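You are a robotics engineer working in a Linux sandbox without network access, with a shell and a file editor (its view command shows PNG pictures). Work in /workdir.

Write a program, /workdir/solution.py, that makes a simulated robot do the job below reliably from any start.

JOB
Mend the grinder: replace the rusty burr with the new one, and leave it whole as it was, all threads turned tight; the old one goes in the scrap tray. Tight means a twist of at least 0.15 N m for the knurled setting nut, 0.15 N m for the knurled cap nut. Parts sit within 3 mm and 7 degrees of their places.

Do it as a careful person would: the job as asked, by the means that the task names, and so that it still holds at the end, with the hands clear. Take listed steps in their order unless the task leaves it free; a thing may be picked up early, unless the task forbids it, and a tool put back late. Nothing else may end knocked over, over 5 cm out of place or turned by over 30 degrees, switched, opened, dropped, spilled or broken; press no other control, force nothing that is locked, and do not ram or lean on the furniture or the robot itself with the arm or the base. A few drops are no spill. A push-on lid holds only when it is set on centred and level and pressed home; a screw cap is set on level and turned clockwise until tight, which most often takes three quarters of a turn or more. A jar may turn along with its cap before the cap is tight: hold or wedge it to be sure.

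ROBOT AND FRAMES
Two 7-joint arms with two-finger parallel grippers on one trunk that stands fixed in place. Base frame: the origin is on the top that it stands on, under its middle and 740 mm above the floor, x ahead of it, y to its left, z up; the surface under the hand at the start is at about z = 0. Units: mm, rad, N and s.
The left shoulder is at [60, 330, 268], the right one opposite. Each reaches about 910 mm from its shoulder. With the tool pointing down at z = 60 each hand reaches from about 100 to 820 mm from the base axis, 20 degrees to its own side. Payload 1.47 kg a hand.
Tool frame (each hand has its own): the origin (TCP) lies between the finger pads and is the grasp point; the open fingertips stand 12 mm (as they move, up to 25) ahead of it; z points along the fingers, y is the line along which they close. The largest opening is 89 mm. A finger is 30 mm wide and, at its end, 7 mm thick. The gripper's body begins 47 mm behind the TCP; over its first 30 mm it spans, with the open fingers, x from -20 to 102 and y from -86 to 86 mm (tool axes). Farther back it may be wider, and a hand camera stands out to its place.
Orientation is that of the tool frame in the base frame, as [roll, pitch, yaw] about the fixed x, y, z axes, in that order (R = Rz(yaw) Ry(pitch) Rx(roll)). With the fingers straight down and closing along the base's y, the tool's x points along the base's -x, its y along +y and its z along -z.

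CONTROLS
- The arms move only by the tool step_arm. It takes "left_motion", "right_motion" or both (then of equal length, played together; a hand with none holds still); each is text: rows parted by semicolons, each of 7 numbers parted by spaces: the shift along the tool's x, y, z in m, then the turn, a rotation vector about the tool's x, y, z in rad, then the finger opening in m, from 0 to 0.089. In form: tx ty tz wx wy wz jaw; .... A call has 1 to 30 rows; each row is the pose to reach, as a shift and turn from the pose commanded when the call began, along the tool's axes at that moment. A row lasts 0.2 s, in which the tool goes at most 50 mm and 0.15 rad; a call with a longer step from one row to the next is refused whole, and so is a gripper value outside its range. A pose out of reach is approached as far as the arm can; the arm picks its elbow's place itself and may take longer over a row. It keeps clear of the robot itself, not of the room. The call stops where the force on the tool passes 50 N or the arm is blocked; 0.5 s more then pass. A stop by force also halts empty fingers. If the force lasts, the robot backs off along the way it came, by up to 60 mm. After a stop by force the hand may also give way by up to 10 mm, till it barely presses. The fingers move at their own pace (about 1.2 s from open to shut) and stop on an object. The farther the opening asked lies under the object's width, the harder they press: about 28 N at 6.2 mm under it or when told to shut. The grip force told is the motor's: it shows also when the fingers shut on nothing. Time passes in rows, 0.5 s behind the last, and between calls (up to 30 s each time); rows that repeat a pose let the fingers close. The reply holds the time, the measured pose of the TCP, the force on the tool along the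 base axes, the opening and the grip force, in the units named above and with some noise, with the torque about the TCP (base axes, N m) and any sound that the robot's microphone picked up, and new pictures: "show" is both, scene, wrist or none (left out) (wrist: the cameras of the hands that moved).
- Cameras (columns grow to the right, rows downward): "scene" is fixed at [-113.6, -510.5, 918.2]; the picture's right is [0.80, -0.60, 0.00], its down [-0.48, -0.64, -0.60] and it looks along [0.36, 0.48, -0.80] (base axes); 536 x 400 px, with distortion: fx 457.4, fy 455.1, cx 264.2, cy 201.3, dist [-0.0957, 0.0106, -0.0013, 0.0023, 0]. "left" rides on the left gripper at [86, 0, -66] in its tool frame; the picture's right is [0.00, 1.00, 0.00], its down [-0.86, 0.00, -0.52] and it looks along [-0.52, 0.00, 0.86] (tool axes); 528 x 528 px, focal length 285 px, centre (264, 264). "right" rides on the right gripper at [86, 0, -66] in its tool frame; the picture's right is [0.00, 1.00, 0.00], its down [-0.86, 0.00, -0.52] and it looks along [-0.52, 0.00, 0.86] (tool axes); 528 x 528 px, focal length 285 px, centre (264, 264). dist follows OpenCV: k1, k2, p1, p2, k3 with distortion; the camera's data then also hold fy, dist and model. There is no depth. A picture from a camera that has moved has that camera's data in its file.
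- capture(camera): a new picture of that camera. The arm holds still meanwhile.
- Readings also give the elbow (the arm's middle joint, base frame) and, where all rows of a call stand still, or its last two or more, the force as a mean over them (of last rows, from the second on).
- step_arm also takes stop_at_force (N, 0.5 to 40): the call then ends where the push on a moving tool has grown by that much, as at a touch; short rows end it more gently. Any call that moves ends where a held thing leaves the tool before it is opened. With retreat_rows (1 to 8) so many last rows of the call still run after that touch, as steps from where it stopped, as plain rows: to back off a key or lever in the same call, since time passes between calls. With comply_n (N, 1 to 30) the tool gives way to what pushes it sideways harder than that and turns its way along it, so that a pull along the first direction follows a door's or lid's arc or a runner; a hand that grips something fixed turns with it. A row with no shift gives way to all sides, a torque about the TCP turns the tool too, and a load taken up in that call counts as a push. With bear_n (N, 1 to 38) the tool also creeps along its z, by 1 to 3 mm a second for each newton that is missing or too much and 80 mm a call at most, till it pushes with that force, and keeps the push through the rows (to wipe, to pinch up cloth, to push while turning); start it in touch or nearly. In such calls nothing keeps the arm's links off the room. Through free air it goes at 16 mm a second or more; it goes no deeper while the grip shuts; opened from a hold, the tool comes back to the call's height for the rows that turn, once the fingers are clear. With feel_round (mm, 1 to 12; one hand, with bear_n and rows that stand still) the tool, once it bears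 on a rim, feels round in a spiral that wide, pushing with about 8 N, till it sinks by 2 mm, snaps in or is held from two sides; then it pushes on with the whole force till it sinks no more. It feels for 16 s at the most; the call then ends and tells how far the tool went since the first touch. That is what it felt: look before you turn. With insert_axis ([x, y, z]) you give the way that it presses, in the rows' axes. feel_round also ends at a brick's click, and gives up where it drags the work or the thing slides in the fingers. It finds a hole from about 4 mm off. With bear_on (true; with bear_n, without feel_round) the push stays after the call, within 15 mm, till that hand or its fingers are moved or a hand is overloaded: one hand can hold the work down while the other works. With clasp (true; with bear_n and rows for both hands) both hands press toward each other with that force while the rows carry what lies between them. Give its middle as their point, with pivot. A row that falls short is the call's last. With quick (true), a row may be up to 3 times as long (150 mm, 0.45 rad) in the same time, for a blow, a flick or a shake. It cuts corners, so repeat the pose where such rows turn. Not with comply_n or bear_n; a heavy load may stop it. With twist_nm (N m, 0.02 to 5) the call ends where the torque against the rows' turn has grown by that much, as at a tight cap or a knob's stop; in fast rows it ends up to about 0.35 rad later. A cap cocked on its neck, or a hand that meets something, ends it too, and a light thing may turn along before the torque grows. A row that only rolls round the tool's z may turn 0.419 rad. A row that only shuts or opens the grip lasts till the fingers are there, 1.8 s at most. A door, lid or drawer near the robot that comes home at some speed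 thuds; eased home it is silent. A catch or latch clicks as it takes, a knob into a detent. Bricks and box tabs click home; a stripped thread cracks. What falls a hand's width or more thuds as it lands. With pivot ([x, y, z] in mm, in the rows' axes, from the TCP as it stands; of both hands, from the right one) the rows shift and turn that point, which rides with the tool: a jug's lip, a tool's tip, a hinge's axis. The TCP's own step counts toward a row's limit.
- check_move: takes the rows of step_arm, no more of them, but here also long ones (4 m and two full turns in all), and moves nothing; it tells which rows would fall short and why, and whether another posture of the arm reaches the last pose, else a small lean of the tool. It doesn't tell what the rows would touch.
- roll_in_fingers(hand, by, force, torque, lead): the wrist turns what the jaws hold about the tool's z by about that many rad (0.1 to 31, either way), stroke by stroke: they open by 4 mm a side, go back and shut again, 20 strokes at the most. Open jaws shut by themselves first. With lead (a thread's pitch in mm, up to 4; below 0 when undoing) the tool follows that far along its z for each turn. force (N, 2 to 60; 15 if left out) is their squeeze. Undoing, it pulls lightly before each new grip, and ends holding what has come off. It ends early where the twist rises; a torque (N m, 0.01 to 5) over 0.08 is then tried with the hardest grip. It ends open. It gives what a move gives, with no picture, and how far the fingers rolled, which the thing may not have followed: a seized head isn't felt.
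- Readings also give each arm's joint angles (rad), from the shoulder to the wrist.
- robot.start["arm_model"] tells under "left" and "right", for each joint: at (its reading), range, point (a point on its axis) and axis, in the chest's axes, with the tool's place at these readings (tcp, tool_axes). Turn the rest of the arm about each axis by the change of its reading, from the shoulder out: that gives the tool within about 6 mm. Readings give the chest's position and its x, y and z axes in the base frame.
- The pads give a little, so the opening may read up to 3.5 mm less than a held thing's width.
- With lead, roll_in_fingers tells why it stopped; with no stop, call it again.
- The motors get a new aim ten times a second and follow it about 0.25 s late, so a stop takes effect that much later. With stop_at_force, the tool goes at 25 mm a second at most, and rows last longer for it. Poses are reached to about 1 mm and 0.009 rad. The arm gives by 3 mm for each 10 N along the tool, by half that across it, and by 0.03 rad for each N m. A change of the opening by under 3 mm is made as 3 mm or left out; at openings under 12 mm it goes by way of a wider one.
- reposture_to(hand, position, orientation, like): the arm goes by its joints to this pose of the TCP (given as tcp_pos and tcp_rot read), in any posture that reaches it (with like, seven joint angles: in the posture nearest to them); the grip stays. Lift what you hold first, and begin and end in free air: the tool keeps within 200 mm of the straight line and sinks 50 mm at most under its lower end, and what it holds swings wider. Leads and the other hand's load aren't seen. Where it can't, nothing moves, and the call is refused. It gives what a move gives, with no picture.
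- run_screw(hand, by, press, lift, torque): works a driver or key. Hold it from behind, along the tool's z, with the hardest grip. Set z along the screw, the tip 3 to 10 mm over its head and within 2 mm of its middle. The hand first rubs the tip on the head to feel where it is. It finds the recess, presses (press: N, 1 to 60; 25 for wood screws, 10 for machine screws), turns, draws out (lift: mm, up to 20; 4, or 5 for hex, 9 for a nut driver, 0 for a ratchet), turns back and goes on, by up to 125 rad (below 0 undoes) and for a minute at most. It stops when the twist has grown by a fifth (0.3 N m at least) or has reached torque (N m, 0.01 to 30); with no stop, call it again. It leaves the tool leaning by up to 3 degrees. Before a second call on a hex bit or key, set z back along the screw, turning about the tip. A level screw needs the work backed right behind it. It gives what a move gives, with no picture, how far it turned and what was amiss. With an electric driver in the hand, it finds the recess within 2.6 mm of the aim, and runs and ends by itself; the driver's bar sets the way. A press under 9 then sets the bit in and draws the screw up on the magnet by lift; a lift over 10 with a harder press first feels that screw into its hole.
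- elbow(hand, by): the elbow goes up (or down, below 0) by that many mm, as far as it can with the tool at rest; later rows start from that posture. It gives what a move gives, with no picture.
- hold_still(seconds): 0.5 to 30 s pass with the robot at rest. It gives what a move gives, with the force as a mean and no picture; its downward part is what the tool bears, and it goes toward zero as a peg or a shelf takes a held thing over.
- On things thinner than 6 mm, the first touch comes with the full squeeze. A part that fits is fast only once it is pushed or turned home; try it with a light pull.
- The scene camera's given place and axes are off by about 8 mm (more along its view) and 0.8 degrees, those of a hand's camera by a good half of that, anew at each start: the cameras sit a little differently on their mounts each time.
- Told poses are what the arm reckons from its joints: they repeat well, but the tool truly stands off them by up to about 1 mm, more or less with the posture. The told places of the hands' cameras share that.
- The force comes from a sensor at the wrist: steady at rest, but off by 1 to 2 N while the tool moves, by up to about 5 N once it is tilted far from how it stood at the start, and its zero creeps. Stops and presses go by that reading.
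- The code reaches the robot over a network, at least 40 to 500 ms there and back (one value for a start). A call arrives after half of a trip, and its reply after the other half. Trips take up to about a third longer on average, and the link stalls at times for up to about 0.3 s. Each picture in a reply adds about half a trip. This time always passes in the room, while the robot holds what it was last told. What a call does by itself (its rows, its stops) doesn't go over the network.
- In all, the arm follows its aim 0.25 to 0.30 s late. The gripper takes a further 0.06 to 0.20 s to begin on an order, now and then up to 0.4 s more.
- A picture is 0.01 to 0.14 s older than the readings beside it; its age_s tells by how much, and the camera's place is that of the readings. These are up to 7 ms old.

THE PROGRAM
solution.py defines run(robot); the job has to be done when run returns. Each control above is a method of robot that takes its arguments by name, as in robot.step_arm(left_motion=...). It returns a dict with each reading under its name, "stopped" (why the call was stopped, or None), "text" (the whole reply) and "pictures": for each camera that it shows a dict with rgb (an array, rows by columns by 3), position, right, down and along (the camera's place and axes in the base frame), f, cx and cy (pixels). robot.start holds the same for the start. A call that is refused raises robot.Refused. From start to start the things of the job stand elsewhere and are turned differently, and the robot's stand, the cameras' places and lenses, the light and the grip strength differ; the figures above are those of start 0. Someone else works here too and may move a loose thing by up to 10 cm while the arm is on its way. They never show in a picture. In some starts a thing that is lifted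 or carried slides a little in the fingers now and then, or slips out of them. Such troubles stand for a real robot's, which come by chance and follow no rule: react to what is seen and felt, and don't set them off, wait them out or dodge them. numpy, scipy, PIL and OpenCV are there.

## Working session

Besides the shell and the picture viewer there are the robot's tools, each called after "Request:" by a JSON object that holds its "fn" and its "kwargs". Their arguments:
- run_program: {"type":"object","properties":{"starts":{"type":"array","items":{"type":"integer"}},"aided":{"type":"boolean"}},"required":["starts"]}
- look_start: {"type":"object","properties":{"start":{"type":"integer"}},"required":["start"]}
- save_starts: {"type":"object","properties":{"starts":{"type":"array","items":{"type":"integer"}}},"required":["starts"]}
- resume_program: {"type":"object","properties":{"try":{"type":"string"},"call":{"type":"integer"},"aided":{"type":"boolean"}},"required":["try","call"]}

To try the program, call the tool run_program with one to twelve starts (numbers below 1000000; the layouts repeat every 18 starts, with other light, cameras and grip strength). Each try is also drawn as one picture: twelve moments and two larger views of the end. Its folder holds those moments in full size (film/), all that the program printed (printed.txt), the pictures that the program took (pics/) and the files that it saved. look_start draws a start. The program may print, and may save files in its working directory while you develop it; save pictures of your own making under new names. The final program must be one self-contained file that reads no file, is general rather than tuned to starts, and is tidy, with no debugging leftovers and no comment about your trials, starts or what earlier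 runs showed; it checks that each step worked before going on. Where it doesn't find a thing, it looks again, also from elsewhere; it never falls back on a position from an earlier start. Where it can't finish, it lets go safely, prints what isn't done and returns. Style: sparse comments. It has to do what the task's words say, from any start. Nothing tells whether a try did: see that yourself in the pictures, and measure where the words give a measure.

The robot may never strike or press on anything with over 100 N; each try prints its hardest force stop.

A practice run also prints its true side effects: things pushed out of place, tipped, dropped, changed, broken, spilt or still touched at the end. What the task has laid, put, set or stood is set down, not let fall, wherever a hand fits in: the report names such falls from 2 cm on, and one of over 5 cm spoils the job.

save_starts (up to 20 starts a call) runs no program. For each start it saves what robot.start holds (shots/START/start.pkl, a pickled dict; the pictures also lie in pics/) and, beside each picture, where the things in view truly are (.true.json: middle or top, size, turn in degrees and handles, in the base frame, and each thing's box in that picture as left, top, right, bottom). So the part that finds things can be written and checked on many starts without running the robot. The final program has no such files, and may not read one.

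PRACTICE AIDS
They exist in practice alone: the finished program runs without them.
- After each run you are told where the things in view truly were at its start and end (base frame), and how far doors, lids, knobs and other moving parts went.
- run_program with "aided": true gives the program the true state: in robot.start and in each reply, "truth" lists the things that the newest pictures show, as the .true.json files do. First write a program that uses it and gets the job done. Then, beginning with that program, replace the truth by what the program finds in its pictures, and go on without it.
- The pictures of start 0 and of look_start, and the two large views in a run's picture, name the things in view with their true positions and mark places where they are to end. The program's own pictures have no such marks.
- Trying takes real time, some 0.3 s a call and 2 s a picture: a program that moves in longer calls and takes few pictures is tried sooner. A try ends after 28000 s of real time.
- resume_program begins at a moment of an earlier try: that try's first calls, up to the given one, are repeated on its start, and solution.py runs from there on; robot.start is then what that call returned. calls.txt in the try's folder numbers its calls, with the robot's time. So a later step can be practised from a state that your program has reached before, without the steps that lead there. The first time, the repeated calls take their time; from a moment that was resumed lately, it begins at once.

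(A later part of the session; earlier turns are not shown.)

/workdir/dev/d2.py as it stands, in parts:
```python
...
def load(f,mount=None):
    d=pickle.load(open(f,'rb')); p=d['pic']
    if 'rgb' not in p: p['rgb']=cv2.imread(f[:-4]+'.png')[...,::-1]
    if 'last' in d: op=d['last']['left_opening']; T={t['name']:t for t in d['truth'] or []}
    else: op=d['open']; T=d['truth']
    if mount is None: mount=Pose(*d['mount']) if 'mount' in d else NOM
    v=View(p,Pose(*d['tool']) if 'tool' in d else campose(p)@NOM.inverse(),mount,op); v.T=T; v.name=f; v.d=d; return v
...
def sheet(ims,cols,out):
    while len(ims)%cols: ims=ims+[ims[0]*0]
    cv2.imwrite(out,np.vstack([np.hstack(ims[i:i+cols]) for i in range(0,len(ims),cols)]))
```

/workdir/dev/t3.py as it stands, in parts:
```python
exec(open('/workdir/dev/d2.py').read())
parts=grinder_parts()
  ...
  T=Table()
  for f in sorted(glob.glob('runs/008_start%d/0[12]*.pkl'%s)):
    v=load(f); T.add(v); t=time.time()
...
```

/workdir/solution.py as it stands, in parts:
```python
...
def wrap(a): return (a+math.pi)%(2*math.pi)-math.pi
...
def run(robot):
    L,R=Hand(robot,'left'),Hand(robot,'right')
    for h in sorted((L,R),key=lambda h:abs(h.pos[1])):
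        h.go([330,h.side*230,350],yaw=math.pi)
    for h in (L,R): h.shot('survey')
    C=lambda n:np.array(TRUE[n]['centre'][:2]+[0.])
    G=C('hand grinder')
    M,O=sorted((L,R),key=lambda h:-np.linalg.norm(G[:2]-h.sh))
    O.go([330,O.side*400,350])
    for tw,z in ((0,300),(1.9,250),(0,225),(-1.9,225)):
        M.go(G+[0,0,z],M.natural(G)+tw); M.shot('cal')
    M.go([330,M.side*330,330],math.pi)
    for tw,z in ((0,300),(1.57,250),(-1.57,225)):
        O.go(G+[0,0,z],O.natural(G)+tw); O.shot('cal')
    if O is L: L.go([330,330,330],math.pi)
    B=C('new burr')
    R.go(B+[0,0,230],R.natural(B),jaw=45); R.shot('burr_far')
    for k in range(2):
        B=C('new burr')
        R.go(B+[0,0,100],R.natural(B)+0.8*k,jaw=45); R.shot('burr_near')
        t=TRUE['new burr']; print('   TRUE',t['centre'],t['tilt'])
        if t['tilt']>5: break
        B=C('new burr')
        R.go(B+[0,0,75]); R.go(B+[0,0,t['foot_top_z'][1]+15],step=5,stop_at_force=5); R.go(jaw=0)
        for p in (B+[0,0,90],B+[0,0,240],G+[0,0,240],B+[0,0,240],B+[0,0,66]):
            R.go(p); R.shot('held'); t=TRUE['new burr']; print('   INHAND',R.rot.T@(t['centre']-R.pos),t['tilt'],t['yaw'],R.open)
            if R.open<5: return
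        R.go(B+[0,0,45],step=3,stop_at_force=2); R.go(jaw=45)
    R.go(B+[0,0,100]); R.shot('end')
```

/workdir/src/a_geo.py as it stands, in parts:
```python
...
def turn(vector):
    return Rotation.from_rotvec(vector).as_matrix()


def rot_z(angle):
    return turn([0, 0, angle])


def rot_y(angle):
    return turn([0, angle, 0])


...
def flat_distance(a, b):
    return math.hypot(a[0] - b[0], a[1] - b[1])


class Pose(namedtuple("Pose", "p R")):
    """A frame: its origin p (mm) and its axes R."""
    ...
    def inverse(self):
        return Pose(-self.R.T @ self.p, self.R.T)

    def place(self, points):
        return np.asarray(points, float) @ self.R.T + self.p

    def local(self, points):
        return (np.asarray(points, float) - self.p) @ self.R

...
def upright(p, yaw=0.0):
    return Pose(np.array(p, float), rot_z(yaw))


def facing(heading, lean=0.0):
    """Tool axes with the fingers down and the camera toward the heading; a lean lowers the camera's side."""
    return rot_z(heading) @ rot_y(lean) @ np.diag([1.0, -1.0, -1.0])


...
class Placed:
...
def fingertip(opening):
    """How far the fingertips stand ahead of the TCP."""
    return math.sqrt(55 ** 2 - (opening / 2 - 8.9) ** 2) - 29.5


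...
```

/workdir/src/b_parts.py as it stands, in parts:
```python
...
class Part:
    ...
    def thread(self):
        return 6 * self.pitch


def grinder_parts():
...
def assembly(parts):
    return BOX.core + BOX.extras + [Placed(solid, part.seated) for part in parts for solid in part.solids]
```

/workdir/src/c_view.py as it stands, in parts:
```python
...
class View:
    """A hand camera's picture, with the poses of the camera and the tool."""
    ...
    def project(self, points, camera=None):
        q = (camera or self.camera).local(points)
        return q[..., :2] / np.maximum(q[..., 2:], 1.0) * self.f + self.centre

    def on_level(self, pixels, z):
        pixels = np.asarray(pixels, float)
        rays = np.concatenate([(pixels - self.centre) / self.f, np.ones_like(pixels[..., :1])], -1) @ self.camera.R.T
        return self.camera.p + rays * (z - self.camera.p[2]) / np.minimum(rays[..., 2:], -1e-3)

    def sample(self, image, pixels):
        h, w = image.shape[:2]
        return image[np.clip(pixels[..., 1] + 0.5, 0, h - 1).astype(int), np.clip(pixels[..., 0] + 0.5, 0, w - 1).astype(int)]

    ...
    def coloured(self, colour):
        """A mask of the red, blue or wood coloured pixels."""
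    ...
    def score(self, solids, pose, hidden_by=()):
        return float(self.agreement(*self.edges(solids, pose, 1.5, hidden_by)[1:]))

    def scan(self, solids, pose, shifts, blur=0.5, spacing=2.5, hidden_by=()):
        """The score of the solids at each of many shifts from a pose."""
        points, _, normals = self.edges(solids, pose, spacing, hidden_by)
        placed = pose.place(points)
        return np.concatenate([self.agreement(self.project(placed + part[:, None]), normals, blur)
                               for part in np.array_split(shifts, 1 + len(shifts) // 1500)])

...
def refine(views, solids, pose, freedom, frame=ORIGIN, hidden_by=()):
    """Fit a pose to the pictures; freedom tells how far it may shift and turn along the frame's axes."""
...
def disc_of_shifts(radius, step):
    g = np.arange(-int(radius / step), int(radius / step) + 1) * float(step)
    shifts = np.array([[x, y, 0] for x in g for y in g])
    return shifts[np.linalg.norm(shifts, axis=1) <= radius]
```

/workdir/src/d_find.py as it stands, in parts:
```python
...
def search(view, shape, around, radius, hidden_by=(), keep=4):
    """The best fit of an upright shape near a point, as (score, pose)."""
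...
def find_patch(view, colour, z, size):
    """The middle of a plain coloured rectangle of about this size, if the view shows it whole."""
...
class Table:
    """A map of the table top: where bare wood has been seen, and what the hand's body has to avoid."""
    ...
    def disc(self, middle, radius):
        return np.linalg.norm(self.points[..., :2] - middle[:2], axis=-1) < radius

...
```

View /workdir/v/a.png

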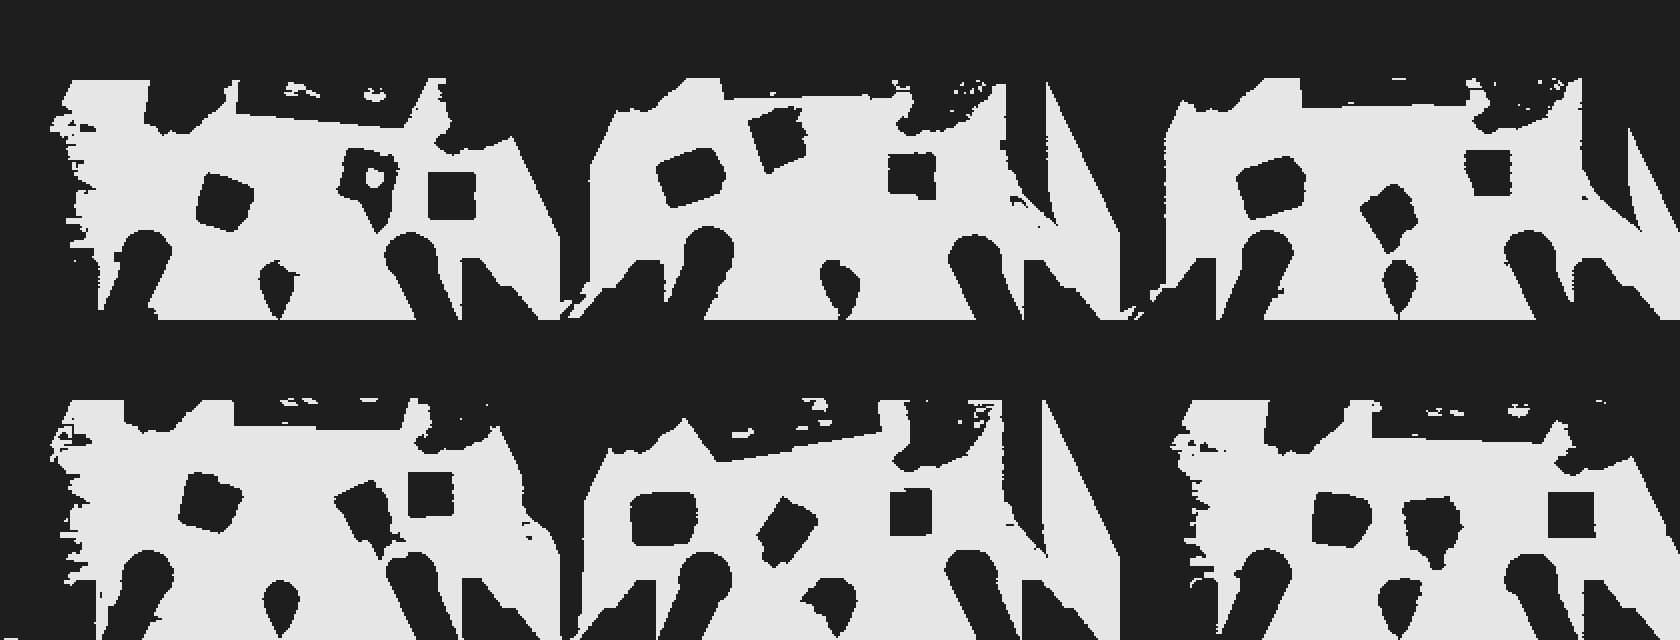

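```bash
cd /workdir; cat > src/e_hand.py <<'E'
# ---------------------------------------------------------------- hands

class Setback(Exception):
    """A step did not work and may be tried again."""


def camera_pose(picture):
    axes = np.c_[picture["right"], picture["down"], picture["along"]]
    return Pose(np.array(picture["position"], float), Rotation.from_matrix(axes).as_matrix())


def turn_between(a, b):
    return Rotation.from_matrix(a.T @ b).as_rotvec()


class Hand:
    STROKE = 2.8            # the wrist rolls this far to either side

    def __init__(self, robot, name):
        self.robot, self.name = robot, name
        self.side = 1 if name == "left" else -1
        self.shoulder = np.add(robot.start["arm_model"][name]["point"][0], robot.start["chest position"])
        self.read(robot.start)
        self.pose, self.jaw = self.measured, 89.0
        self.told_mount = self.mount = self.measured.inverse() @ camera_pose(robot.start["pictures"][name])
        self.calibrated = False
        self.part = self.hold = None

    def read(self, reply):
        def own(key):
            return np.array(reply[f"{self.name}_{key}"], float)

        self.measured = Pose(own("tcp_pos"), Rotation.from_euler("xyz", own("tcp_rot")).as_matrix())
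        self.force = own("mean force" if f"{self.name}_mean force" in reply else "ft_force")
        self.torque, self.opening = own("torque"), float(own("opening"))
        self.roll = self.side * own("joint angles")[6]

    def look(self):
        picture = self.robot.capture(camera=self.name)["pictures"][self.name]
        return View(picture, camera_pose(picture) @ self.told_mount.inverse(), self.mount, self.opening)

    def bearing(self, p):
        return np.arctan2(p[..., 1] - self.shoulder[1], p[..., 0] - self.shoulder[0])

    def strain(self, p):
        """How far points lie outside the ring in which this arm works well."""
        reach = np.hypot(p[..., 0] - self.shoulder[0], p[..., 1] - self.shoulder[1])
        return np.maximum(0, np.maximum(3 * (230 - reach), reach - 600))

    def send(self, rows, **options):
        """Play rows of (shift, turn, jaw) and keep track of the commanded pose; tells if a touch ended them."""
        text = ";".join(" ".join(f"{x:.5f}" for x in (*shift / 1000, *spin, jaw / 1000)) for shift, spin, jaw in rows)
        try:
            reply = self.robot.step_arm(**{f"{self.name}_motion": text}, **options)
        except self.robot.Refused as refusal:
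            raise Setback(f"a move was refused: {refusal}")
        self.read(reply)
        start, (shift, spin, self.jaw), stopped = self.pose, rows[-1], reply["stopped"] or ""
        goal = start @ Pose(shift, turn(spin))
        error = self.measured.p - goal.p
        if "on the row's line" in stopped:
            way = (goal.p - start.p) / max(np.linalg.norm(goal.p - start.p), 1e-6)
            self.pose = Pose(goal.p + way * (error @ way), goal.R)
        elif stopped or np.linalg.norm(error) > 5:
            self.pose = self.measured
        elif np.linalg.norm(self.force) < 2.5 and abs(self.torque[2]) < 0.05:
            self.pose = Pose(goal.p + 0.2 * error, goal.R @ turn(0.2 * turn_between(goal.R, self.measured.R)))
        else:
            self.pose = goal
        if self.part and ("left the tool" in stopped or self.opening < self.part.width - 6):
            raise Dropped(self)
        if "as much as was asked" in stopped or "by the amount asked" in stopped:
            return True
        if stopped or np.linalg.norm(error) > 5:
            raise Setback(f"the {self.name} arm fell short: {stopped or 'out of reach'}")
        return False

    def follow(self, poses, rest=0, **options):
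        poses = poses + poses[-1:] * rest
        for first in range(0, len(poses), 20):
            rows = [(self.pose.local(q.p), turn_between(self.pose.R, q.R), self.jaw) for q in poses[first:first + 20]]
            if self.send(rows, **options):
                return True
        return False

    def line(self, start, goal, swing=0.0, step=45.0):
        """Poses along a straight line, on which the tool swings about the vertical by so much."""
        rest = turn_between(start.R, rot_z(-swing) @ goal.R)
        n = math.ceil(max(np.linalg.norm(goal.p - start.p) / step, (abs(swing) + np.linalg.norm(rest)) / 0.135, 1))
        return [Pose(start.p + t * (goal.p - start.p), rot_z(t * swing) @ start.R @ turn(t * rest))
                for t in np.arange(1, n + 1) / n]

    def move(self, goal, step=45.0, rest=0, **options):
        return self.follow(self.line(self.pose, goal, step=step), rest, **options)

    def shift(self, by, **options):
        return self.move(Pose(self.pose.p + by, self.pose.R), **options)

    def set_jaw(self, opening):
        self.send([(np.zeros(3), np.zeros(3), opening)] * 3)

    def spin(self, angle, rise=0.0, rate=0.41, about=np.zeros(3), rest=0, **options):
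        """Roll the downward tool anticlockwise about a point in its frame."""
        n = max(1, math.ceil(abs(angle) / rate))
        shares = np.minimum(np.arange(1, n + rest + 1) / n, 1)
        return self.send([(about - rot_z(-t * angle) @ about - t * rise * UP, -t * angle * UP, self.jaw) for t in shares],
                         **options)

    def lowest(self, pose):
        points = [pose.place([0, 0, 28]), pose.place([102, 0, -47])]
        if self.part:
            points.append((pose @ self.hold).p)
        return min(p[2] for p in points)

    def travel(self, goal, roll=None):
        """Go to a pose, over all that stands on the table and round the own shoulder."""
        def high(pose):
            return Pose(pose.p + max(0, CLEAR_HEIGHT - self.lowest(pose)) * UP, pose.R)

        if roll is None:
            roll = wrap(goal.yaw - self.bearing(goal.p))
        now = self.roll + wrap(self.pose.yaw - self.bearing(self.pose.p) - self.roll)
        swing = roll - now + wrap(self.bearing(goal.p) - self.bearing(self.pose.p))
        swing += wrap(goal.yaw - self.pose.yaw - swing)
        if flat_distance(goal.p, self.pose.p) < 25 and abs(swing) < 0.4:
            self.follow(self.line(self.pose, goal, swing))
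            return
        if self.lowest(self.pose) < CLEAR_HEIGHT - 2:
            self.move(high(self.pose))
        if abs(swing) > 1.2 and self.pose.R[2, 2] < -0.9995:
            self.spin(swing)
            swing = 0.0
        path = self.line(self.pose, high(goal), swing, step=40.0)
        nearest = min(220, flat_distance(self.pose.p, self.shoulder), flat_distance(goal.p, self.shoulder))
        for i, pose in enumerate(path):
            out = at(pose.p - self.shoulder, 0)
            path[i] = Pose(pose.p + out * max(0, nearest / np.linalg.norm(out) - 1), pose.R)
        self.follow(path + self.line(path[-1], goal))

    def grip_pose(self, part, foot, heading):
        R = facing(heading, part.lean)
        return Pose(foot + part.tip * UP - fingertip(part.width) * R[:, 2], R)

    def pose_for(self, foot, heading):
        """The tool's pose that stands the held part upright on a point."""
        R = facing(heading)
        axis = R @ self.hold.R[:, 2]
        normal = np.cross(axis, UP)
        R = turn(normal / (np.linalg.norm(normal) + 1e-9) * math.acos(np.clip(axis[2], -1, 1))) @ R
        return Pose(foot - R @ self.hold.p, R)

    def heading_for(self, yaw):
        """The heading at which the held part has this yaw, with the wrist near its middle."""
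        return yaw - (self.pose_for(np.zeros(3), 0.0) @ self.hold).yaw

    @property
    def held(self):
        return self.measured @ self.hold


class Dropped(Setback):
    def __init__(self, hand):
        super().__init__(f"the {hand.part.name} has left the {hand.name} hand")
        hand.part.pose, hand.part = upright(at(hand.measured.p, 0)), None
E
cat > src/f_job.py <<'E'
# ---------------------------------------------------------------- the job

SEEN = 0.4
TIGHT = 0.3
BODY = np.array([[x, y, 0] for x in (-45, -15, 15, 45, 75, 105) for y in (-88, -55, -20, 20, 55, 88)], float)


class Repair:
    def __init__(self, robot):
        self.hands = [Hand(robot, "left"), Hand(robot, "right")]
        self.hand = self.hands[0]
        self.parts = grinder_parts()
        self.old_burr = self.parts[0]
        self.new_burr = replace(self.old_burr, name="new burr")
        self.fitted = list(self.parts)
        self.table = Table()
        self.grinder = self.tray = self.mat = None
        self.left_to_do = ([(self.take_off, part) for part in reversed(self.parts)]
                           + [(self.put_on, part) for part in [self.new_burr] + self.parts[1:]])

    def run(self):
        self.persist(self.survey)
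        self.persist(self.note_yaws)
        while self.left_to_do:
            self.persist(*self.left_to_do[0])
            self.left_to_do.pop(0)

    def persist(self, step, *arguments):
        for attempts_left in reversed(range(6)):
            try:
                return step(*arguments)
            except Setback as setback:
                print(setback)
                if not attempts_left:
                    raise
                self.back_off()

    def back_off(self):
        hand = self.hand
        if not hand.part:
            hand.set_jaw(min(89.0, max(hand.opening + 10, 45.0)))
        hand.shift(max(0, CLEAR_HEIGHT - hand.lowest(hand.pose)) * UP, step=10, stop_at_force=8)

    # ------------------------------------------------------------ finding things

    def stand_by(self, hand):
        hand.travel(Pose(np.array([280, hand.side * 500, 350.0]), facing(0.0)))

    def use_hand(self, *places):
        """The hand that reaches these places, with the other one out of its way."""
        hand = min(self.hands, key=lambda h: sum(h.strain(p) for p in places) - 40 * (h is self.hand))
        if hand is not self.hand:
            self.stand_by(self.hand)
            self.hand = hand
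        if not hand.calibrated:
            self.calibrate(hand)
        return hand

    def survey(self):
        """Look over the table till the grinder, the tray and the mat are found."""
        round_solids = BOX.core + [Placed(solid, part.seated) for part in self.fitted for solid in part.shape.core]
        best = SEEN
        for x, y in ((330, 230), (280, 150), (380, 330)):
            for hand in sorted(self.hands, key=lambda h: h.side * h.pose.p[1]):
                hand.travel(Pose(np.array([x, hand.side * y, 350.0]), facing(0.0)))
            for hand in self.hands:
                view = hand.look()
                self.table.add(view)
                self.note_patches(view)
                value, pose = search(view, Shape(round_solids, BOX.extras, BOX.period),
                                     np.array([270, hand.side * 0.6 * y, 0]), 260, BOX_WALLS)
                if value > best:
                    best, self.grinder = value, pose
            if all(thing is not None for thing in (self.grinder, self.tray, self.mat)):
                self.stand_by(self.hands[1])
                return
        raise Setback("the grinder, the tray or the mat was not found")

    def note_patches(self, view):
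        tray, mat = find_patch(view, "red", 26, (110, 130)), find_patch(view, "blue", MAT_TOP, (110, 110))
        if tray is not None:
            self.tray = at(tray, TRAY_FLOOR)
        if mat is not None:
            self.mat = at(mat, MAT_TOP)

    def calibrate(self, hand):
        """Find how the camera sits on the hand by looking at the grinder from three sides."""
        views = []
        hand.jaw = 89.0
        for twist, z in ((0.0, 300), (1.6, 250), (-1.6, 235)):
            hand.travel(Pose(at(self.grinder.p, z), facing(hand.bearing(self.grinder.p) + twist)))
            views.append(hand.look())
            if len(views) == 1:
                self.find_grinder(views[0], 25)
        solids = self.known_solids()
        mount, grinder = calibrate(views, solids, self.grinder, hand.told_mount)
        if min(view.score(solids, grinder, BOX_WALLS) for view in views) < SEEN:
            raise Setback("the views of the grinder do not agree")
        hand.mount, self.grinder, hand.calibrated = mount, grinder, True

    def known_solids(self):
        return BOX.core + BOX.extras + [Placed(solid, part.seated) for part in self.fitted for solid in part.shape.core]

    def find_grinder(self, view, radius):
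        core = BOX.core + [Placed(solid, part.seated) for part in self.fitted for solid in part.shape.core]
        for reach in (radius, 130):
            value, pose = search(view, Shape(core, BOX.extras, BOX.period), at(self.grinder.p, 0), reach, BOX_WALLS)
            if value > SEEN:
                self.grinder = upright(at(pose.p, 0), self.grinder.yaw + wrap(pose.yaw - self.grinder.yaw, BOX.period))
                return
        raise Setback("the grinder is not where it was")

    def note_yaws(self):
        """Note how the hopper and the crank stand, to put them back that way."""
        hand = self.use_hand(self.grinder.p)
        hand.travel(Pose(at(self.grinder.p, 270), facing(hand.bearing(self.grinder.p))))
        view = hand.look()
        self.check_grinder(view)
        for part in self.fitted:
            if part.shape.period:
                part.yaw = self.yaw_on_grinder(view, part)

    def others(self, part=None):
        """What can hide a part on the grinder, in the grinder's frame."""
        return assembly([other for other in self.fitted if other is not part]) + BOX_WALLS

    def yaw_on_grinder(self, view, part):
        foot = self.grinder.place(part.seat * UP)
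        yaws = np.arange(0, part.shape.period, 0.04)
        pose = upright(foot, max(yaws, key=lambda yaw: view.score(part.shape.extras, upright(foot, yaw))))
        pose = refine([view], part.solids, pose, [0.5, 0.5, 0.5, 0, 0, 0.05])
        if view.score(part.shape.extras, pose) < 0.25:
            raise Setback(f"the {part.name} was not seen on the grinder")
        return wrap(pose.yaw - self.grinder.yaw)

    def check_grinder(self, view, but=None):
        """Bring the grinder's pose up to date; tells how far it has moved."""
        before, hand = self.grinder, self.hand
        solids = assembly([part for part in self.fitted if part is not but])
        hidden_by = BOX_WALLS + ([Placed(s, but.seated) for s in but.solids] if but else [])
        if hand.part:
            hidden_by = hidden_by + [Placed(s, before.inverse() @ view.tool @ hand.hold) for s in hand.part.solids]
        shifts = disc_of_shifts(8, 0.5)
        pose = Pose(before.p + shifts[view.scan(solids, before, shifts, hidden_by=hidden_by).argmax()], before.R)
        pose = refine([view], solids, pose, [3, 3, 0.01, 0, 0, 0.05], hidden_by=hidden_by)
        if view.score(solids, pose, hidden_by) > SEEN:
            self.grinder = pose
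        else:
            hand.travel(Pose(at(before.p, 330), facing(hand.bearing(before.p))))
            self.find_grinder(hand.look(), 130)
            raise Setback("the grinder has moved")
        return flat_distance(before.p, pose.p)

    def on_grinder(self, view, part):
        """The score and the height of a part on the shaft."""
        heights = np.arange(-1, part.thread + 1.1, 0.5) + part.seat
        solids = [Placed(solid, upright(np.zeros(3), part.yaw)) for solid in part.shape.core]
        hidden_by = [Placed(solid, upright(-part.seat * UP)) for solid in self.others(part)]
        scores = view.scan(solids, self.grinder @ upright(part.seat * UP), np.outer(heights - part.seat, UP),
                           spacing=1.5, hidden_by=hidden_by)
        return scores.max(), heights[scores.argmax()]

    def level_at(self, view, part, p):
        """The height of what a part stands on, by the colour round its foot."""
        angles = np.linspace(0, 2 * PI, 24)
        ring = view.project(p + (part.radius + 6) * np.c_[np.cos(angles), np.sin(angles), 0 * angles])
        for colour, level in (("blue", MAT_TOP), ("red", TRAY_FLOOR)):
            if view.sample(view.coloured(colour), ring).mean() > 0.3:
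                return level
        return 0.0

    def spot(self, view, part, radius):
        """Look for a loose part round its last place."""
        value, pose = search(view, part.shape, part.pose.p, radius)
        level = self.level_at(view, part, pose.p)
        if abs(level - pose.p[2]) > 2:
            value, pose = search(view, part.shape, view.on_level(view.project(pose.p), level), 6)
        if value > SEEN + 0.05:
            part.pose = Pose(at(pose.p, level), pose.R)
        return value > SEEN + 0.05

    def look_for(self, hand, part):
        """Look for a loose part from higher up and from several sides."""
        middle = part.pose.p
        for twist, z, radius in ((0.0, 230, 130), (1.6, 230, 130), (-1.6, 230, 130), (0.0, 340, 260)):
            hand.jaw = 89.0
            hand.travel(Pose(at(middle, z), facing(hand.bearing(middle) + twist)))
            if self.spot(hand.look(), part, radius):
                return
        raise Setback(f"the {part.name} was not found")

    # ------------------------------------------------------------ room for the hand

    def obstacles(self, but=None):
        """How far points lie from all things, and how far from those that reach up to the hand's body."""
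        table = self.table
        taken = table.disc(self.grinder.p, 88) | table.disc(self.tray, 85) | table.disc(self.mat, 75)
        tall = (~table.bare & ~table.disc(self.tray, 110) & ~table.disc(self.mat, 100)) | table.disc(self.grinder.p, 82)
        for part in self.parts + [self.new_burr]:
            if part.pose is not None and part not in (but, *self.fitted):
                covered = table.disc(part.pose.p, part.radius)
                if part.shape is CRANK:
                    covered |= table.disc(part.pose.place([50, 0, 0]), 36)
                taken |= covered
                tall |= covered & (part.height > 50)
        return table.room(table.bare & ~taken), table.room(~tall)

    def free_heading(self, hand, part, p, yaw=None):
        """The heading that leaves the hand's body most room at a point."""
        period = PI if part.shape.period else 0.3
        headings = (hand.bearing(p) if yaw is None else yaw) + period * np.arange(-10, 11)
        headings = headings[abs(headings - hand.bearing(p)) < 2.5]
        _, room = self.obstacles(part)

        def merit(heading):
            body = upright(p, heading).place(BODY + [25 * part.lean, 0, 0])
            return np.minimum(room(body), 25).mean() + min(room(body).min(), 25) - 3 * abs(heading - hand.bearing(p))
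        return max(headings, key=merit)

    def parking(self, hand, part):
        """A bare place near the grinder, with room for the part and the hand, and the heading there."""
        ground, room = self.obstacles(part)
        places = self.table.points[46:112:2, 40:240:2].reshape(-1, 3)
        outline = [(0, max(part.radius, 35))] + [(x, 14) for x in (-72, 72) if part.shape is CRANK]
        options = []
        for twist in np.arange(-2.0, 2.1, 0.5):
            headings = hand.bearing(places) + twist
            along = np.c_[np.cos(headings), np.sin(headings), 0 * headings]
            body = places + BODY[:, :1, None] * along + BODY[:, 1:2, None] * np.cross(UP, along)
            margin = np.min([ground(places + x * along) - r for x, r in outline] + [room(body).min(axis=0)], axis=0)
            cost = (np.linalg.norm(places - self.grinder.p, axis=1) + 4 * hand.strain(places) + 15 * abs(twist)
                    + 5 * np.maximum(0, 25 - margin) + 1000 * (margin < 5))
            options.append((cost.min(), places[cost.argmin()], headings[cost.argmin()]))
        return min(options, key=lambda option: option[0])[1:]

    # ------------------------------------------------------------ handling

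    def grip(self, hand, part, pose, heading):
        goal = hand.grip_pose(part, pose.p, heading)
        hand.move(Pose(at(goal.p, hand.pose.p[2]), goal.R))
        if hand.move(goal, step=5, stop_at_force=4):
            if hand.measured.p[2] > goal.p[2] + 3:
                raise Setback(f"the fingers met something on their way to the {part.name}")
            hand.shift(UP)
        hand.set_jaw(0.0)
        if abs(hand.opening - part.width + 1) > 3:
            raise Setback(f"the fingers did not close on the {part.name}")
        hand.part, hand.hold = part, hand.measured.inverse() @ Pose(at(hand.measured.p - goal.p + pose.p, pose.p[2]), pose.R)

    def check_hold(self, hand, view):
        """Measure how the part sits in the fingers."""
        part, pivot = hand.part, np.array([0, 0, 18.0])
        shifts = disc_of_shifts(8, 0.5)[:, [0, 2, 1]] @ view.tool.R.T
        trials = []
        for tilt in np.arange(-4, 5) * 0.06:
            pose = view.tool @ Pose(pivot - rot_y(tilt) @ pivot, rot_y(tilt)) @ hand.hold
            scores = view.scan(part.solids, pose, shifts, spacing=1.5) - 0.006 * np.linalg.norm(shifts, axis=1)
            trials.append((scores.max() - 0.3 * abs(tilt), Pose(pose.p + shifts[scores.argmax()], pose.R)))
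        pose = max(trials, key=lambda trial: trial[0])[1]
        pose = refine([view], part.solids, pose, [1, 0.3, 1, 0.005, 0.03, 0.05 * bool(part.shape.period)], view.tool)
        if view.score(part.solids, pose) < 0.3:
            raise Setback(f"the {part.name} does not sit well in the fingers")
        hand.hold = view.tool.inverse() @ pose

    def release(self, hand):
        part, hand.part = hand.part, None
        part.pose = upright(hand.held.p, hand.held.yaw)
        hand.set_jaw(part.width + 18)

    def pick_up(self, part):
        hand = self.use_hand(part.pose.p, self.grinder.p)
        for _ in range(4):
            before = part.pose
            heading = self.free_heading(hand, part, before.p, before.yaw if part.shape.period else None)
            hand.jaw = part.width + 20
            hand.travel(hand.grip_pose(part, before.p + 45 * UP, heading))
            if not self.spot(hand.look(), part, 14):
                self.look_for(hand, part)
            elif flat_distance(before.p, part.pose.p) < 6:
                if part.shape.period:
                    heading += wrap(part.pose.yaw - heading, PI)
                self.grip(hand, part, part.pose, heading)
                hand.shift(15 * UP, step=8)
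                return hand
        raise Setback(f"the {part.name} was not where it had been seen")

    def put_down(self, hand, foot, heading):
        part = hand.part
        hand.travel(hand.pose_for(foot + 45 * UP, heading))
        self.check_hold(hand, hand.look())
        hand.move(hand.pose_for(foot + 35 * UP, heading))
        touched = hand.move(hand.pose_for(foot - 8 * UP, heading), step=3, stop_at_force=2)
        if not touched or hand.held.p[2] > foot[2] + 8:
            self.table.bare &= ~self.table.disc(foot, 30)
            raise Setback(f"the {part.name} did not meet the surface where it should")
        self.release(hand)
        part.pose = Pose(at(part.pose.p, foot[2]), part.pose.R)
        hand.shift(45 * UP)

    # ------------------------------------------------------------ taking apart

    def take_off(self, part):
        hand = self.hand
        if hand.part is None:
            hand = self.lift_off(part) if part in self.fitted else self.pick_up(part)
        if part is self.old_burr:
            self.scrap(hand)
        else:
            self.put_down(hand, *self.parking(hand, part))
            if not self.spot(hand.look(), part, 10):
                raise Setback(f"the {part.name} does not stand where it was put")

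    def hover(self, hand, part, heading):
        return hand.grip_pose(part, at(self.grinder.p, CLEAR_HEIGHT + 3 - part.tip), heading)

    def grinder_heading(self, hand, part):
        yaw = self.grinder.yaw + part.yaw if part.shape.period else None
        return self.free_heading(hand, part, self.grinder.p, yaw) if yaw is not None or part.lean else hand.bearing(self.grinder.p)

    def lift_off(self, part):
        hand = self.use_hand(self.grinder.p, *[self.tray][:part is self.old_burr])
        hand.jaw = part.width + 20
        heading = self.grinder_heading(hand, part)
        hand.travel(self.hover(hand, part, heading))
        view = hand.look()
        if self.check_grinder(view, part) > 4:
            raise Setback("the grinder has shifted")
        value, height = self.on_grinder(view, part)
        if part.pitch:
            hand.spin(-hand.STROKE - hand.roll)
            heading = hand.pose.yaw
        pose = self.grinder @ upright((height if part.pitch else part.seat) * UP, part.yaw)
        hand.jaw = part.width + 12
        self.grip(hand, part, pose, heading)
        if part.pitch:
            self.unscrew(hand, part)
        self.fitted.remove(part)
        self.draw_off(hand)
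        return hand

    def unscrew(self, hand, part):
        hold = hand.hold
        for _ in range(12):
            angle = hand.STROKE - hand.roll
            hand.spin(angle, part.pitch * angle / (2 * PI) + 1, rest=3)
            pull = 1.0
            if hand.force[2] > -1.5:
                pull += 1.5
                hand.shift(1.5 * UP, rest=3)
                if hand.force[2] > -1.8:
                    return
            hand.shift(-pull * UP)
            hand.part = None
            self.regrip(hand, part, -hand.STROKE)
            hand.part, hand.hold = part, hold
        hand.part = None
        raise Setback(f"the {part.name} did not come free")

    def regrip(self, hand, part, roll):
        hand.set_jaw(part.width + 8)
        hand.spin(roll - hand.roll)
        hand.move(Pose(at(self.grinder.p, hand.pose.p[2]), facing(hand.pose.yaw)))
        hand.set_jaw(0.0)
        if abs(hand.opening - part.width + 1) > 3:
            raise Setback(f"the fingers did not close on the {part.name}")

    def draw_off(self, hand):
        for _ in range(5):
            if not hand.shift((CLEAR_HEIGHT - hand.lowest(hand.pose)) * UP, step=5, stop_at_force=5):
                self.check_hold(hand, hand.look())
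                return
            hand.shift(0.15 * at(hand.force, 0) - 2 * UP)
        raise Setback(f"the {hand.part.name} sticks on the shaft")

    def scrap(self, hand):
        part = hand.part
        heading = self.free_heading(hand, part, self.tray)
        hand.travel(hand.pose_for(at(self.tray - upright(np.zeros(3), heading).place([-70, 0, 0]), CLEAR_HEIGHT), heading))
        self.note_patches(hand.look())
        self.put_down(hand, self.tray, heading)
        if not self.spot(hand.look(), part, 10) or part.pose.p[2] != TRAY_FLOOR:
            raise Setback("the rusty burr is not in the tray")

    # ------------------------------------------------------------ putting together

    def put_on(self, part):
        hand = self.hand
        if hand.part is None:
            if part.pose is None:
                part.pose = upright(self.mat)
                self.look_for(self.use_hand(self.mat, self.grinder.p), part)
            hand = self.pick_up(part)
        self.slip_on(hand, part)
        if part.pitch:
            self.screw_on(hand, part)
        self.release(hand)
        self.fitted.append(part)
        hand.shift((CLEAR_HEIGHT - hand.lowest(hand.pose)) * UP, step=20)
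        view = hand.look()
        self.check_grinder(view, part)
        self.on_grinder(view, part)

    def slip_on(self, hand, part):
        """Lower the held part over the shaft till it rests on its seat or on the start of its thread."""
        def heading():
            if part.shape.period:
                wanted = hand.heading_for(self.grinder.yaw + part.yaw)
                bearing = hand.bearing(self.grinder.p)
                return bearing + wrap(wanted - bearing, part.shape.period)
            return self.grinder_heading(hand, part)

        hand.travel(hand.pose_for(at(self.grinder.p, CLEAR_HEIGHT), heading()))
        view = hand.look()
        self.check_hold(hand, view)
        if self.check_grinder(view) > 4:
            raise Setback("the grinder has shifted")
        aim = heading()
        if part.pitch:
            hand.spin(hand.STROKE - hand.roll)
            aim = hand.pose.yaw
        entry = SHAFT_TOP - (50 if part.shape is HOPPER else 0)
        rest = part.seat + part.thread
        ring = [1.6 * np.array([math.cos(a), math.sin(a), 0]) for a in np.arange(6) * PI / 3]
        for offset in [np.zeros(3)] + ring:
            hand.move(hand.pose_for(at(self.grinder.p + offset, entry + 4), aim), rest=2)
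            free = hand.force
            for _ in range(4):
                hand.shift((rest - 4 - hand.held.p[2]) * UP, step=3, stop_at_force=4)
                if hand.held.p[2] < rest + 1.8:
                    return
                push = hand.force - free
                if hand.held.p[2] > entry - 2 and np.linalg.norm(push[:2]) < 1.2:
                    break
                hand.shift(0.25 * at(push, 0) + UP)
            hand.shift((entry + 4 - hand.held.p[2]) * UP, step=5)
        raise Setback(f"the {part.name} did not go over the shaft")

    def screw_on(self, hand, part):
        turned, about = 0.0, at(hand.hold.p, 0)
        for _ in range(14):
            angle = hand.STROKE + hand.roll
            near_end = turned + angle > 2 * PI * 5.3
            before = hand.roll
            firm = hand.spin(-angle, -part.pitch * angle / (2 * PI), 0.2 if near_end else 0.41, about, twist_nm=0.12)
            turned += before - hand.roll
            while firm and hand.roll > -hand.STROKE - 0.1:
                hand.spin(-0.07, rest=2)
                if hand.torque[2] > TIGHT:
                    hand.spin(0.05)
                    return
            self.regrip(hand, part, hand.STROKE)
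            about = np.zeros(3)
        raise Setback(f"the {part.name} did not tighten")


def run(robot):
    repair = Repair(robot)
    try:
        repair.run()
    except Setback:
        print("Not done:", ", ".join(f"{step.__name__} {part.name}" for step, part in repair.left_to_do))
    repair.back_off()
    repair.stand_by(repair.hand)
E
cat > src/z_debug.py <<'E'

# ---- development hooks
import pickle as _pk, traceback as _tb, functools as _ft
np.set_printoptions(suppress=True, precision=1, linewidth=250)
_LOG = open("log.txt", "w"); _S = dict(n=0, t=0.0, calls=0, truth={}, depth=0, step='')
_NAMES = {"hopper": "brass hopper", "crank": "grinder crank", "setting nut": "knurled setting nut", "cap nut": "knurled cap nut"}
def _log(*a):
    _LOG.write("%4d %6.1f " % (_S['calls'], _S['t']) + " ".join(str(x) for x in a) + "\n"); _LOG.flush()
_print = print
def print(*a):
    _log("!!", *a); _print("c%d t%.0f" % (_S['calls'], _S['t']), _S['step'], *a)
def _P(P): return "%s y%.1f t%.1f" % (P.p, math.degrees(P.yaw), math.degrees(P.tilt))
def _T(name):
    t = _S['truth'].get(_NAMES.get(name, name))
    return "TRUE[%s y%s t%s z%s]" % (t['centre'][:2], t['yaw'], t['tilt'], t['foot_top_z']) if t else ""
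class _Robot:
    def __init__(s, r): s.r = r; s.start = r.start; s.Refused = r.Refused
    def __getattr__(s, k):
        def call(**kw):
            _S['calls'] += 1
            r = getattr(s.r, k)(**kw); _S['t'] = r.get('clock', _S['t']); _S['reply'] = r
            if k == 'capture': _S['truth'] = {t['name']: t for t in r.get('truth') or []}
            if k == 'step_arm':
                h = 'left' if 'left_motion' in kw else 'right'; rows = kw[h + '_motion'].split(';'); l = np.array(rows[-1].split(), float)
                st = (r['stopped'] or '').replace('the force on the tool changed by as much as was asked', 'touch').replace("; the commanded pose now lies on the row's line, as far along as the tool got", '')
                _log("   mv", h[0], len(rows), l[:3] * 1000, "%.2f" % l[5], "->", r[h + '_tcp_pos'], "q7 %.2f" % r[h + '_joint angles'][6], "F", np.array(r.get(h + '_mean force', r[h + '_ft_force'])), "Tz", r[h + '_torque'][2], "o", r[h + '_opening'], st[:250],
                     *([x for x in r['text'].split('\n') if 'ound' in x or 'heard' in x or 'microphone' in x][:1]))
            return r
        return call
_look = Hand.look
def _look2(self):
    v = _look(self); _S['n'] += 1; name = "%03d_%s" % (_S['n'], self.name[0]); p = _S['reply']['pictures'][self.name]
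    _pk.dump({'pic': {k: x for k, x in p.items() if k != 'rgb'}, 'truth': _S['truth'], 'tool': tuple(v.tool), 'mount': tuple(self.mount), 'open': self.opening, 'step': _S['step'],
              'part': self.part and self.part.name, 'hold': self.hold and tuple(self.hold), 'grinder': _S['job'].grinder and tuple(_S['job'].grinder), 'fitted': [(q.name, q.yaw) for q in _S['job'].fitted]}, open(name + '.pkl', 'wb'))
    cv2.imwrite(name + '.png', p['rgb'][..., ::-1]); _log("look", name, v.tool.p); return v
Hand.look = _look2
def _trace(owner, name, after=None):
    f = getattr(owner, name) if owner else globals()[name]
    @_ft.wraps(f)
    def g(*a, **k):
        if not after:
            label = name + " " + " ".join(x.name for x in a if isinstance(x, Part)); _log("==", label)
            if name in ('take_off', 'put_on'): _S['step'] = label
        r = f(*a, **k)
        if after: _log(name, after(r, *a))
        return r
    setattr(owner, name, g) if owner else globals().__setitem__(name, g)
for _n in "take_off put_on pick_up put_down lift_off unscrew slip_on screw_on scrap look_for back_off right_up find_again".split():
    if hasattr(Repair, _n): _trace(Repair, _n)
_trace(None, 'search', lambda r, v, sh, ar, rad, *a: "r%d %.2f %s" % (rad, r[0], _P(r[1])))
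_trace(Repair, 'calibrate', lambda r, s, h: "%s mount %s %s grinder %s %s" % (h.name, h.mount.p - h.told_mount.p, np.degrees(turn_between(h.told_mount.R, h.mount.R)), _P(s.grinder), _T('hand grinder')))
_trace(Repair, 'check_grinder', lambda r, s, v, *a: "moved %.1f %s box %.2f %s" % (r, _P(s.grinder), v.score(BOX.core + BOX.extras, s.grinder, s.others()), _T('hand grinder')))
_trace(Repair, 'on_grinder', lambda r, s, v, p: "%s %.2f z%.1f %s" % (p.name, r[0], r[1], _T(p.name)))
_trace(Repair, 'yaw_on_grinder', lambda r, s, v, p: "%s %.1f %s" % (p.name, math.degrees(r + s.grinder.yaw), _T(p.name)))
_trace(Repair, 'spot', lambda r, s, v, p, *a: "%s %s %s %s" % (p.name, r, _P(p.pose), _T(p.name)))
_trace(Repair, 'check_hold', lambda r, s, h, v: "%s hold %s %.2f world %s %s" % (h.part.name, h.hold.p, v.score(h.part.solids, v.tool @ h.hold), _P(v.tool @ h.hold), _T(h.part.name)))
_trace(Repair, 'parking', lambda r, s, h, p: "%s %s tw %.1f" % (p.name, r[0], r[1] - h.bearing(r[0])))
_init = Repair.__init__
def _init2(self, robot): _S['job'] = self; _init(self, robot)
Repair.__init__ = _init2
_run = run
def run(robot):
    try: _run(_Robot(robot))
    except Exception:
        _log(_tb.format_exc()); _print(_tb.format_exc()[-500:])
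    _print("end t%.0f calls %d" % (_S['t'], _S['calls']))
E
cat > dev/build.sh <<'E'
#!/bin/bash
cd /workdir
python3 - "$@" <<'P'
import glob,sys
fs=sorted(glob.glob('src/[a-y]_*.py'))+([] if 'final' in sys.argv else ['src/z_debug.py'])+[a for a in sys.argv[1:] if a.endswith('.py')]
open('solution.py','w').write('\n\n\n'.join(open(f).read().strip('\n') for f in fs)+'\n')
P
python3 -m py_compile solution.py && wc -l solution.py
E
chmod +x dev/build.sh; dev/build.sh; grep -rh "left the tool" runs/*/printed.txt | head -2; head -30 runs/007_start0/calls.txt | cut -c1-150 | tail -3
cat > dev/t4.py <<'E'
exec(open('/workdir/dev/d2.py').read())
ims=[]
for s in (17,5,11,16,13,8):
  class R: start=pickle.load(open('shots/%d/start.pkl'%s,'rb'))
  J=Repair(R)
  for f in sorted(glob.glob('runs/008_start%d/0[12]*.pkl'%s)):
    v=load(f); J.table.add(v); J.note_patches(v)
  t=v.T['hand grinder']; J.grinder=upright(at(t['centre'],0),np.radians(t['yaw']))
  im=cv2.cvtColor(cv2.resize(np.uint8(J.table.bare[::-1,::-1])*200+30,None,fx=2.5,fy=2.5,interpolation=0),cv2.COLOR_GRAY2BGR)
  px=lambda p:(int((697.5-p[1])/2),int((697.5-p[0])/2))
  h=J.hands[0]
  for p in J.parts[:0:-1]:
    J.fitted.remove(p); f,hd=J.parking(h,p); p.pose=upright(f,hd)
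    cv2.circle(im,px(f),int(p.radius/2),(0,0,255),2); cv2.polylines(im,[np.array([px(q) for q in upright(f,hd).place([[-20,-86,0],[102,-86,0],[102,86,0],[-20,86,0]])])],1,(255,0,0)); cv2.putText(im,p.name[:3],px(f),0,0.5,(0,120,0))
  print(s,J.tray,J.mat,[round(J.free_heading(H,J.old_burr,q)-H.bearing(q),1) for H,q in ((h,J.tray),(h,J.grinder.p),(J.hands[1],J.mat),(J.hands[1],J.grinder.p))])
  ims.append(im[50:,50:650])
sheet(ims,3,'v/a.png')
E
python3 dev/t4.py
```

```text
1171 solution.py
r [ 232. -440.  240.] tw 0.81 err [   0.2    0.7 -139.9] ang 0.005 q [ 0.36 -1.45 -1.07  3.01 -1.06  1.51  0.01] F [0.1 0.  0.1] o 0.0 stopped in row 1 (right hand): the held thing left the tool; the commanded pose is now the 65.6
28 75.5 s step_arm
29 76.5 s step_arm
30 81.7 s step_arm
17 [201.85 132.15   4.  ] [ 213.6  -427.88    6.  ] [np.float64(-1.5), np.float64(0.0), np.float64(-1.8), np.float64(0.0)]
5 [262.81 366.37   4.  ] [ 258.76 -182.95    6.  ] [np.float64(0.0), np.float64(-1.2), np.float64(1.8), np.float64(0.6)]
11 [242.27 318.64   4.  ] [ 267.83 -222.95    6.  ] [np.float64(0.0), np.float64(-0.3), np.float64(2.1), np.float64(0.0)]
16 [257.06 175.13   4.  ] [ 265.06 -376.03    6.  ] [np.float64(0.6), np.float64(0.0), np.float64(-1.5), np.float64(0.0)]
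13 [212.16 432.44   4.  ] [ 221.8  -174.38    6.  ] [np.float64(0.0), np.float64(0.0), np.float64(1.8), np.float64(0.0)]
8 [201.33 137.44   4.  ] [ 213.23 -427.73    6.  ] [np.float64(0.6), np.float64(0.3), np.float64(-1.8), np.float64(0.0)]
```

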